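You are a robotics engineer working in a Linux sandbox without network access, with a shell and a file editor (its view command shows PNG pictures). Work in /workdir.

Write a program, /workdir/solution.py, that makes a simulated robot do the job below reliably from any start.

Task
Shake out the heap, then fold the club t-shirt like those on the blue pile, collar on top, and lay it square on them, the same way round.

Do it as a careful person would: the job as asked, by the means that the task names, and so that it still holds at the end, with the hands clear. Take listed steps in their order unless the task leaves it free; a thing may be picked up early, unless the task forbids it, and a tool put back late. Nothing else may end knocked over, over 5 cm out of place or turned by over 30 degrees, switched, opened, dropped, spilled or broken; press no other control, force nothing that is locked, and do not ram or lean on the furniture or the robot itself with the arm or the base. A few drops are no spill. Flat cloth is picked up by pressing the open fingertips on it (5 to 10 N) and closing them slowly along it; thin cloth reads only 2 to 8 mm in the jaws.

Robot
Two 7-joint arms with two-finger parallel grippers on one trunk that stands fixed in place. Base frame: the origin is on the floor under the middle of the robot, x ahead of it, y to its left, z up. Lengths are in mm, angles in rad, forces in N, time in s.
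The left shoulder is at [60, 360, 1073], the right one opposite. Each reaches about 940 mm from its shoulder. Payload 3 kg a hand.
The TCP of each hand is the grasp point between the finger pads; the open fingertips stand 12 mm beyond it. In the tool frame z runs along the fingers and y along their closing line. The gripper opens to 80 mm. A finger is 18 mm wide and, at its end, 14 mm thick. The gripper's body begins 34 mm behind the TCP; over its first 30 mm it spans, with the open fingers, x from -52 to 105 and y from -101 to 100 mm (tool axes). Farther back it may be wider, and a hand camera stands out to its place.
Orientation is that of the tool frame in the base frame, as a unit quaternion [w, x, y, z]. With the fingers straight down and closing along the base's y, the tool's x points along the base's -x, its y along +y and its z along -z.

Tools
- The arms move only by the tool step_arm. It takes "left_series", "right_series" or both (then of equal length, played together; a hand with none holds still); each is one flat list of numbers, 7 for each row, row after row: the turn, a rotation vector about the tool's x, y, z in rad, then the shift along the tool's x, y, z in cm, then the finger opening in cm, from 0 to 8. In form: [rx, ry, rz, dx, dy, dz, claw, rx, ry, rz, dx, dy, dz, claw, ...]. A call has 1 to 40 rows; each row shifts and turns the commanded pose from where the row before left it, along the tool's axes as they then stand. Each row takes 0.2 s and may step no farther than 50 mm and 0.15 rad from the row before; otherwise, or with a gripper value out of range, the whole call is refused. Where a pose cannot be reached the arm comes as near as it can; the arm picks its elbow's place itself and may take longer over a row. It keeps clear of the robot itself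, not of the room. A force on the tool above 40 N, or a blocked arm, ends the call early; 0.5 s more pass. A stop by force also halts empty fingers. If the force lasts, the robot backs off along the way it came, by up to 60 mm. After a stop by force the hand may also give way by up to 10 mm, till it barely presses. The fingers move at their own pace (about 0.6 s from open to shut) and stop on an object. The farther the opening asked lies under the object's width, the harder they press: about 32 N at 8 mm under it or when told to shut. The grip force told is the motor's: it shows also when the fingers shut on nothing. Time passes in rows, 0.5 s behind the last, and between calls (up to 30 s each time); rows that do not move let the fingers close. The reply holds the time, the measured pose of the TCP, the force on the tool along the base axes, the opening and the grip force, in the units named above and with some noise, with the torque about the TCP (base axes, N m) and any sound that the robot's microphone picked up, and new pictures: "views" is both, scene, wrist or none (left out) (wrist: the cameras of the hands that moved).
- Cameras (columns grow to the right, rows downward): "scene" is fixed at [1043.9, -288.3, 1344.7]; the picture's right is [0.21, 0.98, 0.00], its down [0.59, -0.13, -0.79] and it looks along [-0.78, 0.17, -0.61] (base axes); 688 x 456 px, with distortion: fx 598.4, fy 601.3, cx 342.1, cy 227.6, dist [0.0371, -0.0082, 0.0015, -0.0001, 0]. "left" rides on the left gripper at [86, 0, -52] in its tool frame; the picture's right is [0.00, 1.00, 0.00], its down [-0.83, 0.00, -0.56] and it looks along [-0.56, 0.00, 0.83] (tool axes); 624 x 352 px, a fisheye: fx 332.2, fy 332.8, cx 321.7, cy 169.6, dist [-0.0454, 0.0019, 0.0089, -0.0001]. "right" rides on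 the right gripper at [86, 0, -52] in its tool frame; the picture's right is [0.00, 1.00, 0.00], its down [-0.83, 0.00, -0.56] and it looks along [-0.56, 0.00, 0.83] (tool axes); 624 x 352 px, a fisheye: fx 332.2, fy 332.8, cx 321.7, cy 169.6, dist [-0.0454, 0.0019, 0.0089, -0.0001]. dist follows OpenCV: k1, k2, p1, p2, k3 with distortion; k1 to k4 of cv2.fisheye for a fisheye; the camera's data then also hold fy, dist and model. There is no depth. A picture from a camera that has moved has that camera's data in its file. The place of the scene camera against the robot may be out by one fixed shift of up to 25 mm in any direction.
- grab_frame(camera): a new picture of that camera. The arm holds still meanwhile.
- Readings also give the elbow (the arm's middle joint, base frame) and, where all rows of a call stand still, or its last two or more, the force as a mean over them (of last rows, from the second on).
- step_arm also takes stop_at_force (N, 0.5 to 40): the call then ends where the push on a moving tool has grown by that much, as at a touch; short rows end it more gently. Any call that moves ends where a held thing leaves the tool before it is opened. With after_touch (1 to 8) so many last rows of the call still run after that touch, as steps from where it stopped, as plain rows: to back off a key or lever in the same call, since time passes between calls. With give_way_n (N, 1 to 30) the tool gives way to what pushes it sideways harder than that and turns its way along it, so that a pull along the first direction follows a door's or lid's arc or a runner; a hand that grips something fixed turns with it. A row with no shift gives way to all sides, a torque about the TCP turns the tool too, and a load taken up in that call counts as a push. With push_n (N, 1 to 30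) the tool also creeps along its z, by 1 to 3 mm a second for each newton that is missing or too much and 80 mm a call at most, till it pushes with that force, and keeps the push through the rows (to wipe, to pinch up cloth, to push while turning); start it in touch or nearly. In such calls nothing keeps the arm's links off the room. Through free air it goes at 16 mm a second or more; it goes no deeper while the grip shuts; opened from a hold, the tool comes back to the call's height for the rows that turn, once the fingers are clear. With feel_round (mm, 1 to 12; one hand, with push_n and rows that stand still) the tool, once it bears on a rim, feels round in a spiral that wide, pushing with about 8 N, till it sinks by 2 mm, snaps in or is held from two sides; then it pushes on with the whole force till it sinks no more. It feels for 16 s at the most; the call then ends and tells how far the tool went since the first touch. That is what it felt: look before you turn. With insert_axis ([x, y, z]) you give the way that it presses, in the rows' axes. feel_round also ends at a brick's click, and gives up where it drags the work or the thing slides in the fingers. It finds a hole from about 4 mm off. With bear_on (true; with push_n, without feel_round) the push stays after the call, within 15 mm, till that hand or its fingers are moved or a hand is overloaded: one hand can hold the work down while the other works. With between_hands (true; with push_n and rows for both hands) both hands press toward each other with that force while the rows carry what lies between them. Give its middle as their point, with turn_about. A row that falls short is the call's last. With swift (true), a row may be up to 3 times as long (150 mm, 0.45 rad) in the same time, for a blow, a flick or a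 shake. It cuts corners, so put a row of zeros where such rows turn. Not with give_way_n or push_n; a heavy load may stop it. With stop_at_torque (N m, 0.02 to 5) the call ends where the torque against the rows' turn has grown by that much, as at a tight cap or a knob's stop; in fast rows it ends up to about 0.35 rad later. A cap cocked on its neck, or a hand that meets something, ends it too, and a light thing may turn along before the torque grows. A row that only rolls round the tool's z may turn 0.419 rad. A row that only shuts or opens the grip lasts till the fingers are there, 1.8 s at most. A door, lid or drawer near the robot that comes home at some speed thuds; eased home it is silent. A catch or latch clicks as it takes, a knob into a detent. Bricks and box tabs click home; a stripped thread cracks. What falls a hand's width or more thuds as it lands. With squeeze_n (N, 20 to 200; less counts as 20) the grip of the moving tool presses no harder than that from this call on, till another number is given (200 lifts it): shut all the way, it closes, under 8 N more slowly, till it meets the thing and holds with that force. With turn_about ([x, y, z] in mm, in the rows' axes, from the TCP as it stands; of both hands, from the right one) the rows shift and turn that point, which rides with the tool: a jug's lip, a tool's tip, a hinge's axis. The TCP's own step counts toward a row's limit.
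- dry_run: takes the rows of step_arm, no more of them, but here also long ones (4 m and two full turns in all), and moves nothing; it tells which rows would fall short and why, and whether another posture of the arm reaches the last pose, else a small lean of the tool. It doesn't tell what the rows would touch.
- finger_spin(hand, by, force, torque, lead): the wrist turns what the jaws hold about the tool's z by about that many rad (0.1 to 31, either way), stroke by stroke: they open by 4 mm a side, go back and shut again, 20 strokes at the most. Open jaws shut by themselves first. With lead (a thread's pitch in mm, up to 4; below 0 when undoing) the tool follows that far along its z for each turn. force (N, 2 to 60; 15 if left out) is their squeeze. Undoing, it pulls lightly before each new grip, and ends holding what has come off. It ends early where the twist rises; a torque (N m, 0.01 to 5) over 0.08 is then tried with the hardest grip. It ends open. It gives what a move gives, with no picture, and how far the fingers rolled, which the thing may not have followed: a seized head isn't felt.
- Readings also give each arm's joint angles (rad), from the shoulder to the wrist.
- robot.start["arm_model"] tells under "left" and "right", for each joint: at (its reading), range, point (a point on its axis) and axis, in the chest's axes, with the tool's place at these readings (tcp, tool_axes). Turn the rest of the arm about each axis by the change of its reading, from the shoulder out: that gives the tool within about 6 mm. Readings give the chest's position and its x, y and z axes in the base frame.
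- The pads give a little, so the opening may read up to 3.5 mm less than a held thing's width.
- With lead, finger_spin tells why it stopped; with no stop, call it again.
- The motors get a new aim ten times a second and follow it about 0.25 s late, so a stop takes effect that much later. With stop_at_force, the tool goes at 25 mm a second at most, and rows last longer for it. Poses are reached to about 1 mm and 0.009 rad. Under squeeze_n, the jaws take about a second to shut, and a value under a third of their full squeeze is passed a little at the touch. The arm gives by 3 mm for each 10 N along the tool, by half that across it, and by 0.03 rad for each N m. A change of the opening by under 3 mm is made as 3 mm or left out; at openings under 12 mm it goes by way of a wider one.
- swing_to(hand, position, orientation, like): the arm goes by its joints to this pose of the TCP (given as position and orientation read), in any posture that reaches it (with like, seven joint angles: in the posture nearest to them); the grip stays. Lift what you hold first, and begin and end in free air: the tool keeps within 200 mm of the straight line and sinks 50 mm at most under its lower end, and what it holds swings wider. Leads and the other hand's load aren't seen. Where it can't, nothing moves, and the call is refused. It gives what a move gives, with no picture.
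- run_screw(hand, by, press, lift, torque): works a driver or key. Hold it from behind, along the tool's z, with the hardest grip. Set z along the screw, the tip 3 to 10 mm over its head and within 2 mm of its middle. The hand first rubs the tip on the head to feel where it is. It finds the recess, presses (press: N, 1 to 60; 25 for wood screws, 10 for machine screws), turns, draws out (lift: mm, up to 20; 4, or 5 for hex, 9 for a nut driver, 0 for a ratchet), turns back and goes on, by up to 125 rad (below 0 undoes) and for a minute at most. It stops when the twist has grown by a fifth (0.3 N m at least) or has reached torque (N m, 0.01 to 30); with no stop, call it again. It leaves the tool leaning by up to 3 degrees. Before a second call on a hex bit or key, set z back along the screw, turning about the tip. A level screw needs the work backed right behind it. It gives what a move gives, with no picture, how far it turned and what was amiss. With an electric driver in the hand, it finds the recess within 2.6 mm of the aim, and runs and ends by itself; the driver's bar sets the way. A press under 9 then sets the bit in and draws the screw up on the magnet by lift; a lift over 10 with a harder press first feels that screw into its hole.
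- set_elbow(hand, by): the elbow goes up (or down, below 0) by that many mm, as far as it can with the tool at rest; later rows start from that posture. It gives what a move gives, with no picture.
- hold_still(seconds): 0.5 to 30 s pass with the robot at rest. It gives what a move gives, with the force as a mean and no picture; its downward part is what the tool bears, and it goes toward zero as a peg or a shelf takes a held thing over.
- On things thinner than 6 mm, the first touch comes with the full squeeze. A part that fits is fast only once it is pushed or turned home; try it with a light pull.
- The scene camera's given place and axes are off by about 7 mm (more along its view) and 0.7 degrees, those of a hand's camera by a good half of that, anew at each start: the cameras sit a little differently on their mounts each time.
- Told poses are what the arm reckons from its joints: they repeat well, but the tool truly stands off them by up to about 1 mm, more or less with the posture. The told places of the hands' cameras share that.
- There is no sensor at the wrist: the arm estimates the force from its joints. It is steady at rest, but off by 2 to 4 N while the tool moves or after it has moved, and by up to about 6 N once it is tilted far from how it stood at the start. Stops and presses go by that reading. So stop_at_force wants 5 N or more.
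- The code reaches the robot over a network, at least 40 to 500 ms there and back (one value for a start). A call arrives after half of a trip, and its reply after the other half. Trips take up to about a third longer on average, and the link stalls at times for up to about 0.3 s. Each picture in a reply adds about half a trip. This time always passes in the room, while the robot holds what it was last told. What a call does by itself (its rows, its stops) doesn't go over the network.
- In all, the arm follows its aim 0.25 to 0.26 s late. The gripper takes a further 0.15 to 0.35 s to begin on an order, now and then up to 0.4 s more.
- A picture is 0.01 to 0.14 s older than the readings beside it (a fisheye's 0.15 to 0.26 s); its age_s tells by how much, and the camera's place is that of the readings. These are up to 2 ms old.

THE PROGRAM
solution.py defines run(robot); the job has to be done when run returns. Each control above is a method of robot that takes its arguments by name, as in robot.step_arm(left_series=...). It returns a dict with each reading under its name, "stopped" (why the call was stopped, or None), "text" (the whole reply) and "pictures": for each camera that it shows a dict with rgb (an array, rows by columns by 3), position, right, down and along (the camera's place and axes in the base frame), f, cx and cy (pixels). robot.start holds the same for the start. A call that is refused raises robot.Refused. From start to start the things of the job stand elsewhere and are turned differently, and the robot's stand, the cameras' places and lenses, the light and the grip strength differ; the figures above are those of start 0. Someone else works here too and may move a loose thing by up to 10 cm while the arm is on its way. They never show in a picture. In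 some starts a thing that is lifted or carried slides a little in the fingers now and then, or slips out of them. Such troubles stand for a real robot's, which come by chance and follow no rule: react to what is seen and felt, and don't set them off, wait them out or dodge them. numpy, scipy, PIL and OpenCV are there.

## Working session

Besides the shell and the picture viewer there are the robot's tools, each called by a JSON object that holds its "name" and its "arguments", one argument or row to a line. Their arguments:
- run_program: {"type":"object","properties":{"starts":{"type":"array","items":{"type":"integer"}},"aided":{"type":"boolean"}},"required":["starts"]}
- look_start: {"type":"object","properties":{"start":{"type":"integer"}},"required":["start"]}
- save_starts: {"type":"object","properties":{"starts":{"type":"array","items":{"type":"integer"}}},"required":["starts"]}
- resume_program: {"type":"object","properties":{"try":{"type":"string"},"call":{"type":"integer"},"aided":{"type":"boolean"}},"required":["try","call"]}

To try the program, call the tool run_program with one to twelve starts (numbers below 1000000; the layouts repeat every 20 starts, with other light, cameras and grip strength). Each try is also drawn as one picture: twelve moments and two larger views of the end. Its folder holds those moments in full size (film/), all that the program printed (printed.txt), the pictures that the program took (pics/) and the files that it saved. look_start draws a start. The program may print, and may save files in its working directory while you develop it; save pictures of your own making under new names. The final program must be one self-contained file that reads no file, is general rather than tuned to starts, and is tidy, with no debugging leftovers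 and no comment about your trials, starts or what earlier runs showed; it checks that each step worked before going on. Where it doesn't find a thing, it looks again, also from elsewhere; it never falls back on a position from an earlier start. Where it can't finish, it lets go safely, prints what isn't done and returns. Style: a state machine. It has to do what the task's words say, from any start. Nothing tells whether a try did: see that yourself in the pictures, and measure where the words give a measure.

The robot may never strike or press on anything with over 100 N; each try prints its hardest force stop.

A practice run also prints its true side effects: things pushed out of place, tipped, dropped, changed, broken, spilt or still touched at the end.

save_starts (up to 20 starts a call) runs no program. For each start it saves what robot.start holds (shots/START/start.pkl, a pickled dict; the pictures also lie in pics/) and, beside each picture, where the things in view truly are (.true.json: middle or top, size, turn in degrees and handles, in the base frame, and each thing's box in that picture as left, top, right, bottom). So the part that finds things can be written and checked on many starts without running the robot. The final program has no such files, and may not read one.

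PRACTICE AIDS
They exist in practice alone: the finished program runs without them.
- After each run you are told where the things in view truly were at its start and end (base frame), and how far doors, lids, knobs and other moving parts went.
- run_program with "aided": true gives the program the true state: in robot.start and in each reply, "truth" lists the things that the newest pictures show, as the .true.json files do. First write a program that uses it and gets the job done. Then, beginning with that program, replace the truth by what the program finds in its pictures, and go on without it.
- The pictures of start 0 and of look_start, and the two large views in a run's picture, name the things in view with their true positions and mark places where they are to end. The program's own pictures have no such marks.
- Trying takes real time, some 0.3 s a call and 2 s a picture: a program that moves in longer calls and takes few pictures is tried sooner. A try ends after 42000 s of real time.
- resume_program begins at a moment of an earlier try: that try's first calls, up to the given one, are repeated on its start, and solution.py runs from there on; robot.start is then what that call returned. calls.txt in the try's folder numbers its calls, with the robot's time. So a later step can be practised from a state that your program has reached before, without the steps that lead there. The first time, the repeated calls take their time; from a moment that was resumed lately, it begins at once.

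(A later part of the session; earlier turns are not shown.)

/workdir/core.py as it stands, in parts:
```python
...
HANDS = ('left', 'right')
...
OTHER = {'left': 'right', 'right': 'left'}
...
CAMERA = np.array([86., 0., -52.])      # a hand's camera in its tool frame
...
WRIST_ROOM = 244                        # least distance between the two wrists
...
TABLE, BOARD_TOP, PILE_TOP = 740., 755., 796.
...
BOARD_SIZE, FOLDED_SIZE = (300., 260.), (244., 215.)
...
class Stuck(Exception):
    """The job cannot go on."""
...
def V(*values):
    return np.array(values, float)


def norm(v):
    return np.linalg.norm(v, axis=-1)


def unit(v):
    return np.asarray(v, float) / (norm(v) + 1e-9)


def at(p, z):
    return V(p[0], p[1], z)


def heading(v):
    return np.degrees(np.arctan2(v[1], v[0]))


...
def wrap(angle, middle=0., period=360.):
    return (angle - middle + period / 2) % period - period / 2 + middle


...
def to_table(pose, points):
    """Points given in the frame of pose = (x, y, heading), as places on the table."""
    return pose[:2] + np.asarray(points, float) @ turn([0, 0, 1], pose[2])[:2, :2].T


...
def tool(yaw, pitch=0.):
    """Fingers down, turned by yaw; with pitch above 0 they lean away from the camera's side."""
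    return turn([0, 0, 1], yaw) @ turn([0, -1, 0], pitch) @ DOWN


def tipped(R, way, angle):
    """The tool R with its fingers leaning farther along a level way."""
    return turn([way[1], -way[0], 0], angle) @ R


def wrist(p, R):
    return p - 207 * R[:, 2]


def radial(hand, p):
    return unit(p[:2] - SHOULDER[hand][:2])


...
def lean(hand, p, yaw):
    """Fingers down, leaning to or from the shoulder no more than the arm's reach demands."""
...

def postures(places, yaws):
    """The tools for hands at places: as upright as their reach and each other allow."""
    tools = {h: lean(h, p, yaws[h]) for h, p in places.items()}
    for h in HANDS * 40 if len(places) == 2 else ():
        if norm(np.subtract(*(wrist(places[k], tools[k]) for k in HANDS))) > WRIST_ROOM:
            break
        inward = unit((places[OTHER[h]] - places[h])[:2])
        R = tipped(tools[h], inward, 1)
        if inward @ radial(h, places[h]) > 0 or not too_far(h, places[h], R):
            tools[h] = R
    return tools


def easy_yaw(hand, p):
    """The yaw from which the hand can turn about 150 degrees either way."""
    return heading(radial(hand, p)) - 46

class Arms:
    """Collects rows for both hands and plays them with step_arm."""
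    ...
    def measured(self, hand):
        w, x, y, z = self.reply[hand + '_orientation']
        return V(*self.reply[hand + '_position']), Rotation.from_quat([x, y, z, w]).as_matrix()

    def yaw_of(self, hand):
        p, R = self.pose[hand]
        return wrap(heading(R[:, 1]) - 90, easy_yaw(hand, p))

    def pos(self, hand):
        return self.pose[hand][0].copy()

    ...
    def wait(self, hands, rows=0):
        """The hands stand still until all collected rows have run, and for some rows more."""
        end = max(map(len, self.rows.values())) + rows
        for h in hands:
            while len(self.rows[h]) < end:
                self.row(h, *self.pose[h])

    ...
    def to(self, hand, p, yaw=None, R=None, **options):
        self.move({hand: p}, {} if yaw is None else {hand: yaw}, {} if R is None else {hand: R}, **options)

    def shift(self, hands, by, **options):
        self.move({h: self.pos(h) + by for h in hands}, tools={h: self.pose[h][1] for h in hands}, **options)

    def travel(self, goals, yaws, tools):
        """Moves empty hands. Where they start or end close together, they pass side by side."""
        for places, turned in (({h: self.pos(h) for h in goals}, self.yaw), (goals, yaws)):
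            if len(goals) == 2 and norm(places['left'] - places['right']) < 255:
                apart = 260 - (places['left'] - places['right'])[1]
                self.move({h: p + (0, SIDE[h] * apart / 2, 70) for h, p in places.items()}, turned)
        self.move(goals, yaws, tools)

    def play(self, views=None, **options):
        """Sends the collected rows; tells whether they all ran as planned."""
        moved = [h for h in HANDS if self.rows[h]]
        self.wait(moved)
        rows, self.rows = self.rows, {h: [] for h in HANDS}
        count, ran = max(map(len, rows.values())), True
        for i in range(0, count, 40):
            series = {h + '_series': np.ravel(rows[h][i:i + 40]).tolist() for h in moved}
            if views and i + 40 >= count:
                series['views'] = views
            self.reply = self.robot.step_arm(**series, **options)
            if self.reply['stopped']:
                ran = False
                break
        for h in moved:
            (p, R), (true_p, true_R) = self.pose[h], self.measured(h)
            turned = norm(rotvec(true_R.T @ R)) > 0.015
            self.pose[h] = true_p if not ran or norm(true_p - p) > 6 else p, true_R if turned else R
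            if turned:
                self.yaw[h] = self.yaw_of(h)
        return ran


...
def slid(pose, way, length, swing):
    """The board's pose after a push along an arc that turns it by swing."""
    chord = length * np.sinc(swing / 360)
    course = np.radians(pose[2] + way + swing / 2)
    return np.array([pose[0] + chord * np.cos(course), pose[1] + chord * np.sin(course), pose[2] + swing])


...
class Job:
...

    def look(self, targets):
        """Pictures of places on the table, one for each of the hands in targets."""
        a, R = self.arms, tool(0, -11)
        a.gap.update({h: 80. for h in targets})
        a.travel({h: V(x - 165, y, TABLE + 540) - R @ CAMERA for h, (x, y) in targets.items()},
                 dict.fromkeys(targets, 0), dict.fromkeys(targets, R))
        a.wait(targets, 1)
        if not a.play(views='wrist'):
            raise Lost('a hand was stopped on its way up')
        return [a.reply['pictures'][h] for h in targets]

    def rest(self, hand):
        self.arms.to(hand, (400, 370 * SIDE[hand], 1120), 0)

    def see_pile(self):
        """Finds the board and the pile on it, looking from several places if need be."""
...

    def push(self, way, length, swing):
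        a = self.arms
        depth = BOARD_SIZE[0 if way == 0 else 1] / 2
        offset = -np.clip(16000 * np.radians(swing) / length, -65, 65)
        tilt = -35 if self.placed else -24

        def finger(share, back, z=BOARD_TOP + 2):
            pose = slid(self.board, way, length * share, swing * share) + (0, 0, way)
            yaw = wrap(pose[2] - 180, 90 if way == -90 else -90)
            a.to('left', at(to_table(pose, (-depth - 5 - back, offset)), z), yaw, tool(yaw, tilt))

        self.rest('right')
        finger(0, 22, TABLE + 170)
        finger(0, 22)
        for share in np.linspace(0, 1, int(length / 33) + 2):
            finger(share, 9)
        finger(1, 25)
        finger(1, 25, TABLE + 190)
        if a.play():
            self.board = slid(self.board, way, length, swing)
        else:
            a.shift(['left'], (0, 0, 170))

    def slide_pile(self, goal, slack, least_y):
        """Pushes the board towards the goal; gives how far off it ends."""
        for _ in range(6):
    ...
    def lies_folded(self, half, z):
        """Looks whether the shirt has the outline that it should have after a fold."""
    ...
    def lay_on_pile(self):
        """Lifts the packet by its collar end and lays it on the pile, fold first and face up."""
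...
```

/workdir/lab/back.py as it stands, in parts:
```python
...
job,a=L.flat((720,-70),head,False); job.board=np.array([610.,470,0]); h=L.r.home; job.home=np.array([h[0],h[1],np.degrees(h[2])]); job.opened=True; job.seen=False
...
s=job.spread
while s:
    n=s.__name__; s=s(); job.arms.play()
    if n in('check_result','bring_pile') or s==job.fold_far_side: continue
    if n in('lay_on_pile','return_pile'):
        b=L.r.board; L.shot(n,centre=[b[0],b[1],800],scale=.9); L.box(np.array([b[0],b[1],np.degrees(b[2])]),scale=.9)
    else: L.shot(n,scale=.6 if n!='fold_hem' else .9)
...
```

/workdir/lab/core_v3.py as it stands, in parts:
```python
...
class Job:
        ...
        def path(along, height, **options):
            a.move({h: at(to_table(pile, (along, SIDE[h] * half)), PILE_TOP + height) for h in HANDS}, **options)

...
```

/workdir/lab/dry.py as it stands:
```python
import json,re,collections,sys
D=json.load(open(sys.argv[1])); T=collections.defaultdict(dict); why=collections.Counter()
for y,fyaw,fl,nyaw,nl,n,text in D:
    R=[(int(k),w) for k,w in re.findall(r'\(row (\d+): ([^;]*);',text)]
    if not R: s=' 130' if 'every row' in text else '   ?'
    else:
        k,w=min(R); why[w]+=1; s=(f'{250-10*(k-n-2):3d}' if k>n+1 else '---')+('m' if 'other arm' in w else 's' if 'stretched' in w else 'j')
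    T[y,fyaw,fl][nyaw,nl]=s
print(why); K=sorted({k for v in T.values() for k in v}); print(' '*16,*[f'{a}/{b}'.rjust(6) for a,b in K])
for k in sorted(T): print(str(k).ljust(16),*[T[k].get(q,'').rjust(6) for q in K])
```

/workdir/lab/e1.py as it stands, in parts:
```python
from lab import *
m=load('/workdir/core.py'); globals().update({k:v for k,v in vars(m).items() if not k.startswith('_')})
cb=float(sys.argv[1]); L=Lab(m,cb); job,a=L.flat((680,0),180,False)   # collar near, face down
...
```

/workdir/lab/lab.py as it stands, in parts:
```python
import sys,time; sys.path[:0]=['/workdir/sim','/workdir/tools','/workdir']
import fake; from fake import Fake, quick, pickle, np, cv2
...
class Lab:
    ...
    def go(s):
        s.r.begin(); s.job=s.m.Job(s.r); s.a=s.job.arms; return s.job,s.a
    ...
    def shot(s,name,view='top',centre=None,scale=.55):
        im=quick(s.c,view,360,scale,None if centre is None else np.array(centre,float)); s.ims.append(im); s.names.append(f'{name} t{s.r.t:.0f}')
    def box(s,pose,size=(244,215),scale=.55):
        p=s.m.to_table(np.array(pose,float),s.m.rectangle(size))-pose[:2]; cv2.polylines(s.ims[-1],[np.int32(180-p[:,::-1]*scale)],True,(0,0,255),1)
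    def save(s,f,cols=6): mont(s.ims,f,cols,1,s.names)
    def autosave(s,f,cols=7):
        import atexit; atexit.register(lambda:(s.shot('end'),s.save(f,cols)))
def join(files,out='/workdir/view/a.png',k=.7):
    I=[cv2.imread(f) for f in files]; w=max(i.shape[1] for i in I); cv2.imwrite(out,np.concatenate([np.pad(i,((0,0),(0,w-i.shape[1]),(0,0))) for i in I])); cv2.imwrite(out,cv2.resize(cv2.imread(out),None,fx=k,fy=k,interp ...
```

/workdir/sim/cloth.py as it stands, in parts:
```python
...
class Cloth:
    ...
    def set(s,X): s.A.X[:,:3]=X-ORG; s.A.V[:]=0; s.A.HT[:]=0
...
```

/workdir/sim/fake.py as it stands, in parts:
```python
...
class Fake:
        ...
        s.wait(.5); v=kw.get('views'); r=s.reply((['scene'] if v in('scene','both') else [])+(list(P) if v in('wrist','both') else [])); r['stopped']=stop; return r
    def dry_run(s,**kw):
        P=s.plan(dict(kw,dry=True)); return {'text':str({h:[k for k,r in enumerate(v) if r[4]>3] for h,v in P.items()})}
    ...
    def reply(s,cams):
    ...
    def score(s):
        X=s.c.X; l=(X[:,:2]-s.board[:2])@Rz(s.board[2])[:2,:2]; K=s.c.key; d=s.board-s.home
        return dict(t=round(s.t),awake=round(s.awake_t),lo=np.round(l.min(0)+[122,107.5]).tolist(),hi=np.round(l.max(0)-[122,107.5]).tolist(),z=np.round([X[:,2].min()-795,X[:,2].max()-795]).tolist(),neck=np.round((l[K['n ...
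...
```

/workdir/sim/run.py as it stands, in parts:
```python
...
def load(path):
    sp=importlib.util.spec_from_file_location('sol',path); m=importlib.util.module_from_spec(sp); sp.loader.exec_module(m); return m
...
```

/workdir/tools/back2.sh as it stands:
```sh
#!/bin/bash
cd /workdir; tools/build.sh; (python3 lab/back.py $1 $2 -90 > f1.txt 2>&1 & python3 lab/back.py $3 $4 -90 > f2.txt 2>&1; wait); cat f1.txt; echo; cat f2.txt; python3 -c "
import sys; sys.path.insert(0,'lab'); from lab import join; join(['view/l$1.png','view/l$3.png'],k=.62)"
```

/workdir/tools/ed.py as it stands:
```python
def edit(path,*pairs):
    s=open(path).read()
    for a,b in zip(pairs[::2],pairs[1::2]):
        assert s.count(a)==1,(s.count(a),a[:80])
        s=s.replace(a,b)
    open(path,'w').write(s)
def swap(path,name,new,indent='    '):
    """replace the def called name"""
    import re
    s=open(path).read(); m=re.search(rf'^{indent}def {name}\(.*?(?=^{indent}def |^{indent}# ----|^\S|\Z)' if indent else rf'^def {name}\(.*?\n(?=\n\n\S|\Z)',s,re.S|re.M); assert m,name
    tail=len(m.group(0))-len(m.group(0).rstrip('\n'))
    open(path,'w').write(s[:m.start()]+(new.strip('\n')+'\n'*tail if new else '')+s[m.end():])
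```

View /workdir/runs/006_start18/film.png

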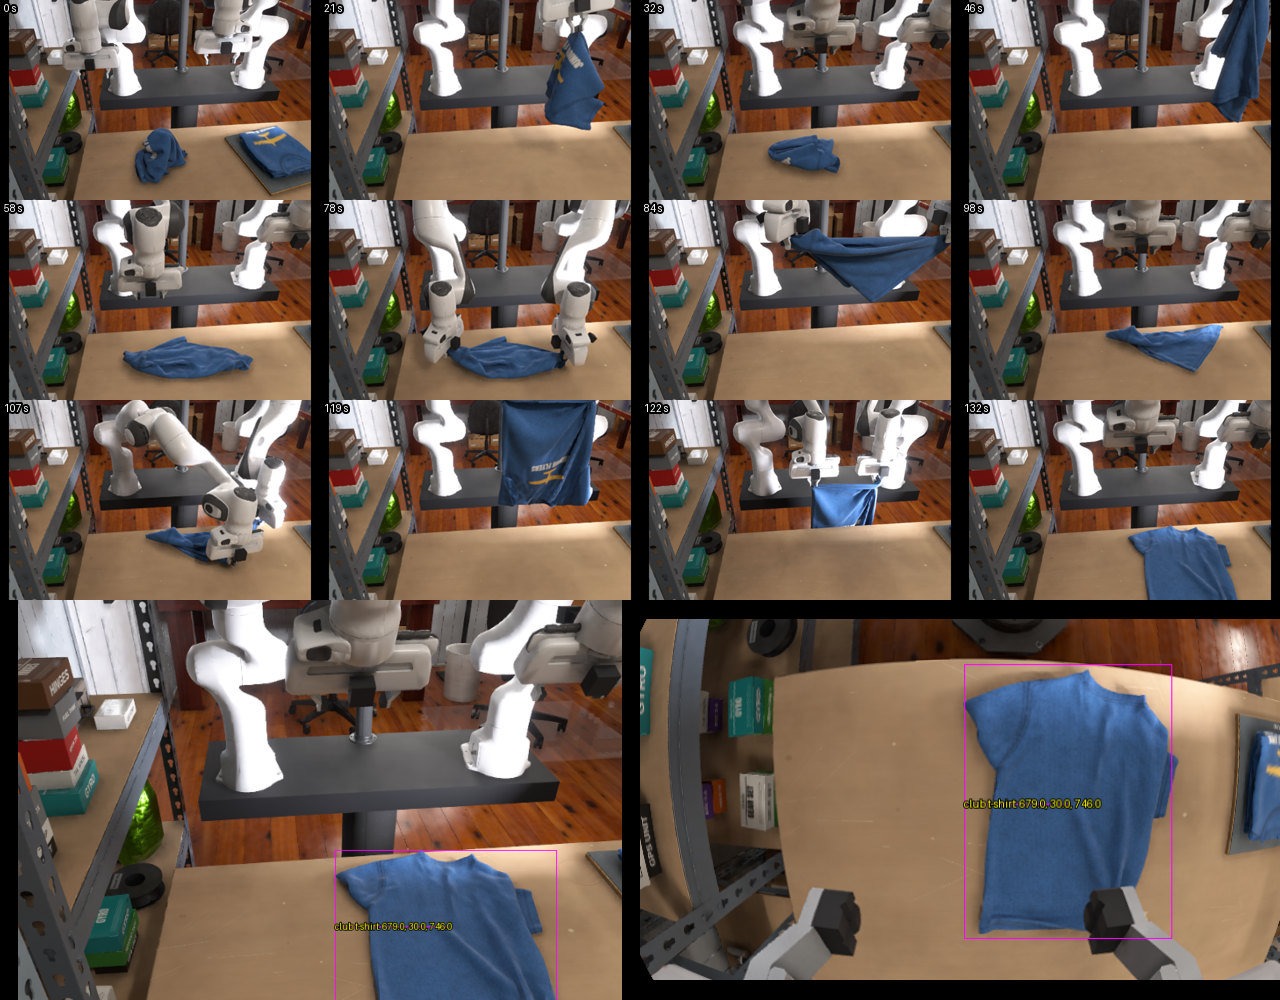

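```bash
cd /workdir; python3 lab/dry.py runs/008_start0/dry.json; sed -n '/^def run/,$p' runs/008_start0/solution.py; python3 -c "
import json; D=json.load(open('runs/008_start0/dry.json'))
import collections
for d in D[:400:45]: print(d[:6], d[6][:420].replace('\n',' | '))"
```

```text
Counter({'the arm would meet the other arm': 276, 'joint 7 at its end (1 is at the shoulder)': 162, 'joint 2, 7 at its end (1 is at the shoulder)': 75, 'joint 1, 2 at its end (1 is at the shoulder)': 1})
                  -30/0 -30/20 -30/38    0/0   0/20   0/38   25/0  25/20  25/38
(-200, -180, -12)   ---j   ---j   ---j   ---j   ---j   ---j   ---j   ---j   ---j
(-200, -180, 0)    ---j   ---j   ---j   ---j   ---j   ---j   ---j   ---j   ---j
(-200, -180, 18)   ---j   ---j   ---j   ---j   ---j   ---j   ---j   ---j   ---j
(-200, -160, -12)   ---j   ---j   ---j   ---j   ---j   ---j   ---j   ---j   ---j
(-200, -160, 0)    ---j   ---j   ---j   ---j   ---j   ---j   ---j   ---j   ---j
(-200, -160, 18)   ---j   ---j   ---j   ---j   ---j   ---j   ---j   ---j   ---j
(-200, -20, -12)   160m    130    130   160m    130    130   160m    130    130
(-200, -20, 0)     210m   150m    130   210m    130    130   210m    130    130
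(-200, -20, 18)    ---m   230m   180m   ---m   220m   180m   ---m   230m   170m
(-200, 0, -12)     160m    130    130   160m    130    130   160m    130    130
(-200, 0, 0)       220m   150m    130   220m    130    130   220m    130    130
(-200, 0, 18)      ---m   230m   180m   ---m   230m   180m   ---m   230m   180m
(-200, 20, -12)    170m    130    130   170m    130    130   170m    130    130
(-200, 20, 0)      220m   160m    130   220m    130    130   220m    130    130
(-200, 20, 18)     ---m   230m   170m   ---m   220m   170m   ---m   220m   160m
(-120, -180, -12)   ---j   ---j   ---j   ---j   ---j   ---j   ---j   ---j   ---j
(-120, -180, 0)    ---j   ---j   ---j   ---j   ---j   ---j   ---j   ---j   ---j
(-120, -180, 18)   ---j   ---j   ---j   ---j   ---j   ---j   ---j   ---j   ---j
(-120, -160, -12)   ---j   ---j   ---j   ---j   ---j   ---j   ---j   ---j   ---j
(-120, -160, 0)    ---j   ---j   ---j   ---j   ---j   ---j   ---j   ---j   ---j
(-120, -160, 18)   ---j   ---j   ---j   ---j   ---j   ---j   ---j   ---j   ---j
(-120, -135, -12)   ---j   ---m   ---m   ---j   ---m   ---m   ---j   ---m   ---m
(-120, -135, 0)    ---m   ---m    130   ---m   ---m   ---m   ---m   ---m   ---m
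(-120, -135, 18)   ---m   ---m    130   ---m    130   ---j   ---m    130    130
(-120, -20, -12)   180m    130    130   180m    130    130   180m    130    130
(-120, -20, 0)     230m   160m    130   230m    130    130   230m    130    130
(-120, -20, 18)    ---m   220m   170m   ---m   220m   170m   ---m   220m   170m
(-120, 0, -12)     180m    130    130   180m    130    130   180m    130    130
(-120, 0, 0)       230m   160m    130   230m    130    130   230m    130    130
(-120, 0, 18)      ---m   220m   180m   ---m   230m   180m   ---m   230m   190m
(-120, 20, -12)    190m    130    130   190m    130    130   190m    130    130
(-120, 20, 0)      230m   160m    130   230m   150m    130   230m    130    130
(-120, 20, 18)     ---m   220m   170m   ---m   220m   170m   ---m   230m   180m
(-120, 45, -12)    210m    130    130   210m    130    130   210m    130    130
(-120, 45, 0)      230m   160m    130   230m   160m    130   230m    130    130
(-120, 45, 18)     ---m   200m    130   ---m   200m   150m   ---m   210m   150m
(0, -180, -12)     ---j   ---j   ---j   ---j   ---j   ---j   ---j   ---j   ---j
(0, -180, 0)       ---j   ---j   ---j   ---j   ---j   ---j   ---j   ---j   ---j
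(0, -180, 18)      ---j   ---j   ---j   ---j   ---j   ---j   ---j   ---j   ---j
(0, -160, -12)     ---j   ---j   ---j   ---j   ---j   ---j   ---j   ---j   ---j
(0, -160, 0)       ---j   ---j   ---j   ---j   ---j   ---j   ---j   ---j   ---j
(0, -160, 18)      ---j   ---j   ---j   ---j   ---j   ---j   ---j   ---j   ---j
(0, -135, -12)     ---j   ---j   ---j   ---j   ---j   ---j   ---j   ---j   ---j
(0, -135, 0)       ---j   ---j   ---j   ---j   ---j   ---j   ---j   ---j   ---j
(0, -135, 18)      ---m   ---m    130   ---m   ---m    130   ---m   ---m   ---m
(0, -20, -12)      190m    130    130   190m    130    130   190m    130    130
(0, -20, 0)        240m   160m    130   240m   160m    130   240m   150m    130
(0, -20, 18)       ---m   210m   160m   ---m   210m   170m   ---m   220m   170m
(0, 0, -12)        190m    130    130   190m    130    130   190m    130    130
(0, 0, 0)          230m   160m    130   230m   160m    130   230m   160m    130
(0, 0, 18)         ---m   210m   150m   ---m   210m   170m   ---m   230m   180m
(0, 20, -12)       200m    130    130   200m    130    130   200m    130    130
(0, 20, 0)         230m   160m    130   230m   160m    130   230m   160m    130
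(0, 20, 18)        ---m   200m    130   ---m   210m   160m   ---m   220m   180m
(0, 45, -12)       210m    130    130   210m    130    130   210m    130    130
(0, 45, 0)         230m   150m    130   230m   150m    130   230m   160m    130
(0, 45, 18)        250m   180m    130   250m   200m    130   250m   210m   160m
(120, -160, 0)     ---j   ---j   ---j   ---j   ---j   ---j   ---j   ---j   ---j
(120, -160, 18)    ---j   ---j   ---j   ---j   ---j   ---j   ---j   ---j   ---j
(120, -135, 0)     ---j   ---j   ---j   ---j   ---j   ---j   ---j   ---j   ---j
(120, -135, 18)    ---j   ---j   ---j   ---j   ---j   ---j   ---j   ---j   ---j
(120, 0, 0)        220m   150m    130   220m   160m    130   220m   170m    130
(120, 0, 18)       ---m   200m   160m   ---m   210m   160m   ---m   220m   180m
(120, 20, 0)       220m   150m    130   220m   150m    130   220m   160m    130
(120, 20, 18)      250m   180m   160m   250m   200m   150m   ---m   210m   180m
(120, 45, 0)       220m   150m    130   220m   150m    130   220m   160m    130
(120, 45, 18)      240m   150m    130   240m   180m    130   240m   200m   160m
(200, -160, 18)    ---j   ---j   ---j   ---j   ---j   ---j   ---j   ---j   ---j
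(200, -135, 18)    ---j   ---j   ---j   ---j   ---j   ---j   ---j   ---j   ---j
(200, 0, 18)       ---m   240m   190m   ---m   210m   160m   ---m   220m   180m
(200, 20, 18)      250m   220m   170m   250m   200m   150m   250m   210m   170m
(200, 45, 18)      230m   210m   150m   230m   180m    130   240m   190m   160m
def run(robot):
    a=Arms(robot); out=[]; t0=time.time()
    a.gap=dict(left=44.,right=44.)
    for fy in ((0,20,45,-20),(-135,-160,-180)):
        a.move(dict(left=(420,300,960),right=(600,-150,960)),dict(left=0,right=fy[0])); a.play()
        base=(dict(a.pose),dict(a.yaw))
        for y,fyaw,fl,nyaw,nl in itertools.product((-200,-120,0,120,200),fy,(-12,0,18),(-30,0,25),(0,20,38)):
            if y>100 and fl<0 or y>150 and fl<=0 or y<-150 and fyaw in(45,-135) or y>100 and fyaw in(-20,-180): continue
            a.pose,a.yaw=dict(base[0]),dict(base[1]); a.rows={h:[] for h in HANDS}
            T=dict(left=tool(nyaw,nl),right=tool(fyaw,fl if abs(fyaw)<90 else -fl)); Y=dict(left=nyaw,right=fyaw)
            a.move(dict(left=(370,y+40,800),right=(640,y,770)),Y,T,step=60)
            n=len(a.rows['left']); S=list(range(250,139,-10))
            for s in S: a.row('left',V(640-s,y,752),T['left']); a.row('right',V(640,y,752),T['right'])
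            if len(a.rows['left'])>40: continue
            try: text=robot.dry_run(**{h+'_series':np.ravel(a.rows[h]).tolist() for h in HANDS})['text']
            except robot.Refused as e: text='refused '+str(e)
            out.append((y,fyaw,fl,nyaw,nl,n,text))
            if time.time()-t0>1500: break
        a.pose,a.yaw=dict(base[0]),dict(base[1]); a.rows={h:[] for h in HANDS}
    json.dump(out,open('dry.json','w')); print(len(out),time.time()-t0)
[-200, 0, -12, -30, 0, 9] left hand would fall short: row 20, 21 (row 20: the arm would meet the other arm; short by 10.0 mm and 0.0 rad; no clear posture reaches the last pose from here; it does with the tool turned by [0.227, -0.122, 0.0] rad about the base axes)
[-200, 20, 18, -30, 0, 9] left hand would fall short: row 10, 11, 12, 13, 14, 15, 16, 17, 18, 19, 20, 21 (row 10: the arm would meet the other arm; short by 64.0 mm and 0.0 rad; no clear posture reaches the last pose from here; it does with the tool turned by [0.227, -0.122, 0.0] rad about the base axes)
[-120, 0, 0, -30, 0, 7] left hand would fall short: row 11, 12, 13, 14, 15, 16, 17, 18, 19 (row 11: the arm would meet the other arm; short by 9.0 mm and 0.0 rad; no clear posture reaches the last pose from here; it does with the tool turned by [-0.227, 0.14, 0.0] rad about the base axes)
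[-120, 45, -12, -30, 0, 7] left hand would fall short: row 13, 14, 15, 16, 17, 18, 19 (row 13: the arm would meet the other arm; short by 4.0 mm and 0.0 rad; no clear posture reaches the last pose from here; it does with the tool turned by [-0.227, 0.14, 0.0] rad about the base axes)
[-120, -20, 18, -30, 0, 7] left hand would fall short: row 7, 8, 9, 10, 11, 12, 13, 14, 15, 16, 17, 18, 19 (row 7: the arm would meet the other arm; short by 5.0 mm and 0.0 rad; no clear posture reaches the last pose from here; it does with the tool turned by [-0.227, 0.14, 0.0] rad about the base axes)
[0, 20, 0, -30, 0, 6] left hand would fall short: row 10, 11, 12, 13, 14, 15, 16, 17, 18 (row 10: the arm would meet the other arm; short by 10.0 mm and 0.0 rad; another posture of the arm reaches the last pose)
[0, -20, -12, -30, 0, 6] left hand would fall short: row 14, 15, 16, 17, 18 (row 14: the arm would meet the other arm; short by 9.0 mm and 0.0 rad; another posture of the arm reaches the last pose)
[120, 20, 0, -30, 0, 6] left hand would fall short: row 11, 12, 13, 14, 15, 16, 17, 18 (row 11: the arm would meet the other arm; short by 10.0 mm and 0.0 rad; another posture of the arm reaches the last pose)
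[200, 20, 18, -30, 0, 8] left hand would fall short: row 10, 11, 12, 13, 14, 15, 16, 17, 18, 19, 20 (row 10: the arm would meet the other arm; short by 6.0 mm and 0.0 rad; another posture of the arm reaches the last pose)
```

```bash
cd /workdir; cat > /tmp/e.py <<'EOF'
import sys; sys.path.insert(0,'/workdir/tools')
from ed import *
P='/workdir/core.py'
swap(P,'postures','''
def postures(places, yaws):
    """The tools for hands at places: as upright as their reach and each other allow. The hand
    that is nearer to its shoulder gives way, the more so where the other arm passes over it."""
    tools = {h: lean(h, p, yaws[h]) for h, p in places.items()}
    if len(places) == 2:
        inward = {h: unit((places[OTHER[h]] - places[h])[:2]) for h in HANDS}
        ahead = {h: inward[h] @ radial(h, places[h]) for h in HANDS}
        ease = {h: max(ahead[h], 0.01) for h in HANDS}
        room = WRIST_ROOM + 28 * min(*ahead.values(), 0) ** 4
        for _ in range(40):
            if norm(np.subtract(*(wrist(places[h], tools[h]) for h in HANDS))) > room:
                break
            tools = {h: tipped(tools[h], inward[h], ease[h] / sum(ease.values())) for h in HANDS}
    return tools
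''','')
edit(P,'''    def play(self, views=None, **options):''','''    def unwind(self, hand, p, R):
        """If the wrist has turned over, or the hand is not at p, swings the arm to that pose."""
        if abs(self.reply[hand + '_joint angles'][4]) < 1.8 and norm(self.measured(hand)[0] - p) < 25:
            return False
        azimuth = np.radians(-heading(radial(hand, p)))
        x, y, z, w = Rotation.from_matrix(R).as_quat()
        try:
            self.reply = self.robot.swing_to(hand=hand, position=p.tolist(), orientation=[w, x, y, z],
                                             like=[azimuth, -0.2, 0., 1.9, 0., 1.6, azimuth])
        except self.robot.Refused:
            return False
        self.pose[hand] = self.measured(hand)
        self.yaw[hand] = self.yaw_of(hand)
        return True

    def play(self, views=None, **options):''')
swap(P,'look','''
    def look(self, targets):
        """Pictures of places on the table, one for each of the hands in targets."""
        a, R = self.arms, tool(0, -11)
        a.gap.update({h: 80. for h in targets})
        goals = {h: V(x - 165, y, TABLE + 540) - R @ CAMERA for h, (x, y) in targets.items()}
        for _ in range(3):
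            a.travel(goals, dict.fromkeys(targets, 0), dict.fromkeys(targets, R))
            a.wait(targets, 1)
            ran = a.play(views='wrist')
            if not any([a.unwind(h, goals[h], R) for h in targets]) and ran:
                return [a.reply['pictures'][h] for h in targets]
        raise Stuck('the hands cannot be raised')
''')
swap(P,'push','''
    def push(self, way, length, swing):
        a = self.arms
        hand = 'right' if way == 0 and self.board[1] < 280 else 'left'
        depth = BOARD_SIZE[0 if way == 0 else 1] / 2
        offset = -np.clip(16000 * np.radians(swing) / length, -65, 65)
        tilt = -35 if self.placed else -24

        def finger(share, back, z=BOARD_TOP + 2):
            pose = slid(self.board, way, length * share, swing * share) + (0, 0, way)
            yaw = wrap(pose[2] - 180, 90 if way == -90 else -90)
            a.to(hand, at(to_table(pose, (-depth - 5 - back, offset)), z), yaw, tool(yaw, tilt))

        self.rest(OTHER[hand])
        finger(0, 22, TABLE + 170)
        finger(0, 22)
        for share in np.linspace(0, 1, int(length / 33) + 2):
            finger(share, 9)
        finger(1, 25)
        finger(1, 25, TABLE + 190)
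        if a.play():
            self.board = slid(self.board, way, length, swing)
        else:
            a.shift([hand], (0, 0, 170))
''')
edit('/workdir/sim/fake.py',"    def dry_run(s,**kw):","""    def swing_to(s,hand,position,orientation,like):
        a=s.H[hand]; w,x,y,z=orientation; R=Rot.from_quat([x,y,z,w]).as_matrix(); p=np.array(position); a.q,e,_=ARMS[hand].ik(like,p,R,80); print('   swing_to',hand,np.round(a.q,2),e); a.cmd=a.aim=(p,R); s.wait(3); return s.reply([])
    def dry_run(s,**kw):""")
edit('/workdir/lab/back.py',"    n=s.__name__; s=s(); job.arms.play()\n","    n=s.__name__; s=s(); job.arms.play()\n    if n in('fold_hem','fold_far_side'): np.save(f'/workdir/lab/{n}_{c:.0f}.npy',L.c.X)\n    if n=='fold_hem' and len(sys.argv)<5: L.shot(n,scale=.9); break\n")
EOF
python3 /tmp/e.py; sed -n '/^def quick/,$p' sim/cloth.py; tools/back2.sh 0 16 3 12 | grep -v module | cut -c1-150 | grep -A8 'far_side ->'
cat > lab/xfer.py <<'EOF'
import sys; sys.path.insert(0,'/workdir/lab')
from lab import *
m=load('/workdir/dev.py'); st=int(sys.argv[1]); c=float(sys.argv[2])
L=Lab(m,c,start=st,board=(630,130,0)); L.autosave(f'/workdir/view/l{st}.png',8)
L.c.set(np.load(f'/workdir/lab/fold_hem_{c:.0f}.npy')); job,a=L.go(); job.board=job.home=np.array([630.,130,0]); job.shirt_pose=np.array([560.,145,-90])
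job.lies_folded(m.PACKET_HALF,752); job.see_pile(); L.shot('packet',scale=.9)
mv=m.Arms.move
def move(s,*k,**kw):
    mv(s,*k,**kw); f=sys._getframe(1).f_code.co_name; g=sys._getframe(2).f_code.co_name
    if f in('lay_on_pile',) or g in('lay_on_pile','let_go'):
        s.play(); L.shot(g,'side' if s.pos('left')[1]>0 else 'front',centre=[630,130,880] if s.pos('left')[1]>0 else [560,-180,860],scale=.9)
m.Arms.move=move
job.lay_on_pile(); b=L.r.board; L.shot('top',centre=[b[0],b[1],800],scale=.9); L.box(np.array([b[0],b[1],np.degrees(b[2])]),scale=.9); print(L.r.score(),job.pile)
EOF
```

```text
def quick(c,view,size=400,scale=.5,centre=None):
    X=c.X; m=X.mean(0) if centre is None else centre; R={'top':[[0,-1,0],[-1,0,0],[0,0,-1]],'x':[[0,-1,0],[0,0,-1],[1,0,0]],'y':[[-1,0,0],[0,0,-1],[0,-1,0]]}[view]
    P=(X-m)@np.array(R,float).T; A=c.A; A.RP[:len(P),:3]=P*[scale,scale,1]+[size/2,size/2,3000]; A.RT3[:c.T.size]=c.T.ravel(); Z=A.ZB[:size*size]; Z[:]=[0,0,1e9,-1]; c.raster(len(c.T),size,size)
    t=Z[:,3].astype(int); n=np.cross(P[c.T[:,1]]-P[c.T[:,0]],P[c.T[:,2]]-P[c.T[:,0]]); n/=np.linalg.norm(n,axis=1)[:,None]+1e-9
    col=np.where((c.TP>0)[:,None],[230,150,70],[150,190,90]); col=np.where((n[:,2]>0)[:,None],col*[.4,.4,2.5],col); sh=.35+.65*abs(n@[.3,.3,.9])
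    return np.where((t>=0)[:,None],np.clip(col*sh[:,None],0,255)[t],235).astype(np.uint8).reshape(size,size,3)
if __name__=='__main__':
    import time,sys; sys.path.insert(0,'../tools'); from mont import mont
    ims=[]
    for cb in (12.,20.):
        c=Cloth(c=cb); print(len(c.UV),len(c.E),len(c.T)); c.flat(np.array([700,0]),0,True); c.set_boxes([TABLE]); A=c.A
        for i in range(20): c.block()
        ims.append(quick(c,'top')); g=np.linalg.norm(c.UV-[45,440],axis=1)<14; A.W[g]=0; t=time.time()
        for i in range(350):
            A.KV[g,:3]=[0,0,.3*(i<180)]; c.block()
        print('lift',(time.time()-t)/4.2,c.stat,'hang',np.ptp(c.X[:,2]),abs(A.V).max()); ims+=[quick(c,'x'),quick(c,'y')]; t=time.time()
        for i in range(250):
            A.KV[g,:3]=[0,0,-.2]; c.block()
        A.W[:]=1
        for i in range(100): c.block()
        print('heap',(time.time()-t)/4.2,c.stat,c.X[:,2].max()-740,abs(A.V).max()); ims+=[quick(c,'top'),quick(c,'x')]
    mont(ims,'../view/a.png',5)
== fold_far_side -> fold_hem r39
 #12 look n18 44+0.9 l[550,70,1212]e0 g80.0 r[550,-190,1212]e1 g80.0 
  own [[515,124,759],[551,116,762],[673,-230,768],[612,-200,745],[587,-327,741]] None
  folded True [  0.88  -1.89  -9.98 -10.12  -0.32] [563. 146. -88.]
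 #13 pinch n19 50+2.2 l[480,117,779]e1 g6.2 r[647,113,776]e1 g3.1 
 #14 fold_over n19 54+0.9 l[497,-270,774]e1 g6.2 r[664,-264,774]e0 g3.1 
== fold_hem -> bring_pile r56
   !! arms close call 15 t=56.5 row 6 4
{'t': 57, 'awake': 38, 'lo': [-34.0, -688.0], 'hi': [-33.0, -676.0], 'z': [-54.0, 3.0], 'neck': [-25.0, -794.0], 'board': [-26.0, 366.0, 16.0]}
--
== fold_far_side -> fold_hem r43
 #12 look n18 42+0.7 l[549,69,1212]e1 g80.0 r[550,-190,1212]e0 g80.0 
  own [[494,140,759],[593,147,757],[580,-217,774],[580,-201,745],[580,-282,743]] None
  folded True [  0.91 -16.83   3.75   0.28   0.07] [552. 159. -89.]
 #13 pinch n19 47+1.6 l[470,133,780]e1 g7.1 r[636,130,776]e1 g4.3 
 #14 fold_over n17 51+0.7 l[476,-237,774]e0 g7.1 r[643,-234,774]e0 g4.3 
== fold_hem -> bring_pile r58
   !! arms close call 15 t=53.1 row 6 11
{'t': 54, 'awake': 37, 'lo': [-56.0, -674.0], 'hi': [-53.0, -652.0], 'z': [-54.0, 1.0], 'neck': [-29.0, -767.0], 'board': [-54.0, 338.0, 12.0]}
```

```bash
cd /workdir; sed -i "s/'side' if/'y' if/; s/else 'front'/else 'x'/" lab/xfer.py; (python3 lab/xfer.py 0 16 > f1.txt 2>&1 & python3 lab/xfer.py 3 12 > f2.txt 2>&1; wait); cat f1.txt f2.txt | cut -c1-200; python3 -c "
import sys; sys.path.insert(0,'lab'); from lab import join; join(['view/l0.png','view/l3.png'],k=.55)"
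```

```text
 #1 look n7 2+0.7 l[550,70,1212]e0 g80.0 r[549,-191,1213]e1 g80.0 
  own [[524,-298,761],[610,-318,747],[699,-240,763],[580,-237,745],[585,-324,741]] None
  folded True [  0.85 -14.85   7.76  -0.67  19.72] [536. 123. -83.]
 #2 look n3 4+1.2 l[540,130,1212]e1 g80.0 r[509,-190,1212]e0 g80.0 
  board [629. 130.  -0.] [([630.0, 130.0], 0)]
   !! arms close call 3 t=7.0 row 12 12
 #3 pinch n20 10+2.3 l[498,-282,779]e0 g12.2 r[670,-291,782]e1 g8.1 
   !! arms close call 4 t=10.9 row 2 13
 #4 move n4 12+0.8 l[489,-209,868]e0 g12.2 r[662,-219,870]e0 g8.1 
   !! arms close call 5 t=12.2 row 0 5
 #5 move n6 14+0.9 l[484,-162,1021]e0 g12.2 r[657,-171,1023]e1 g8.1 
 #6 move n4 16+0.9 l[480,-22,1022]e0 g12.2 r[626,-114,1022]e0 g8.1 
 #7 move n4 17+0.8 l[493,106,1022]e1 g12.2 r[576,-44,1022]e0 g8.1 
 #8 move n4 19+0.9 l[517,215,1022]e0 g12.2 r[517,44,1022]e1 g8.1 
 #9 move n6 21+0.8 l[509,215,972]e1 g12.2 r[509,44,973]e1 g8.1 
 #10 move n6 23+0.9 l[611,215,907]e1 g12.2 r[611,44,908]e1 g8.1 
 #11 move n5 25+0.9 l[678,215,831]e1 g12.2 r[678,44,833]e1 g8.1 
 #12 move n5 27+1.4 l[735,216,836]e0 g44.0 r[735,44,835]e1 g44.0 
 #13 move n2 28+0.8 l[735,216,926]e0 g44.0 r[734,45,926]e0 g44.0 
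== lay_on_pile -> check_result r34
{'t': 29, 'awake': 22, 'lo': [72.0, 4.0], 'hi': [80.0, 63.0], 'z': [-54.0, 61.0], 'neck': [128.0, 31.0], 'board': [-6.0, 26.0, 16.0]} [6.29238950e+02 1.29938500e+02 3.05361204e-02]
 #1 look n8 2+0.6 l[550,69,1212]e1 g80.0 r[550,-190,1212]e0 g80.0 
  own [[491,-290,761],[601,-287,748],[585,-253,752],[551,-244,751],[581,-296,745]] None
  folded False [  0.85 -16.88  27.05   0.05   2.29] [ 613.  140. -100.]
 #2 look n3 4+0.7 l[540,130,1213]e1 g80.0 r[510,-190,1212]e1 g80.0 
  board [627. 127.  -0.] [([630.0, 130.0], 0)]
 #3 pinch n20 9+1.8 l[454,-255,784]e1 g8.1 r[624,-281,782]e0 g8.1 
 #4 move n4 11+0.6 l[467,-184,874]e1 g8.1 r[636,-209,870]e1 g8.1 
   !! arms close call 5 t=11.2 row 2 14
 #5 move n6 12+0.6 l[476,-136,1025]e0 g8.1 r[645,-162,1022]e0 g8.1 
 #6 move n4 14+0.6 l[476,-7,1024]e0 g8.1 r[615,-107,1023]e0 g8.1 
 #7 move n4 15+0.6 l[492,111,1023]e1 g8.1 r[570,-41,1023]e0 g8.1 
 #8 move n4 17+0.7 l[516,213,1022]e0 g8.1 r[517,42,1022]e1 g8.1 
 #9 move n6 19+0.6 l[509,213,972]e1 g8.1 r[509,42,971]e1 g8.1 
 #10 move n6 20+0.6 l[610,213,908]e1 g8.1 r[610,43,907]e1 g8.1 
 #11 move n5 22+0.6 l[677,214,832]e0 g8.1 r[678,42,832]e1 g8.1 
 #12 move n5 24+1.2 l[733,213,836]e1 g44.0 r[734,43,836]e0 g44.0 
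 #13 move n2 25+0.6 l[733,214,926]e0 g44.0 r[733,43,926]e0 g44.0 
== lay_on_pile -> check_result r34
{'t': 25, 'awake': 19, 'lo': [38.0, -45.0], 'hi': [50.0, 7.0], 'z': [-39.0, 65.0], 'neck': [82.0, -70.0], 'board': [-34.0, -2.0, 12.0]} [6.26930682e+02 1.28120768e+02 8.81574990e-02]
```

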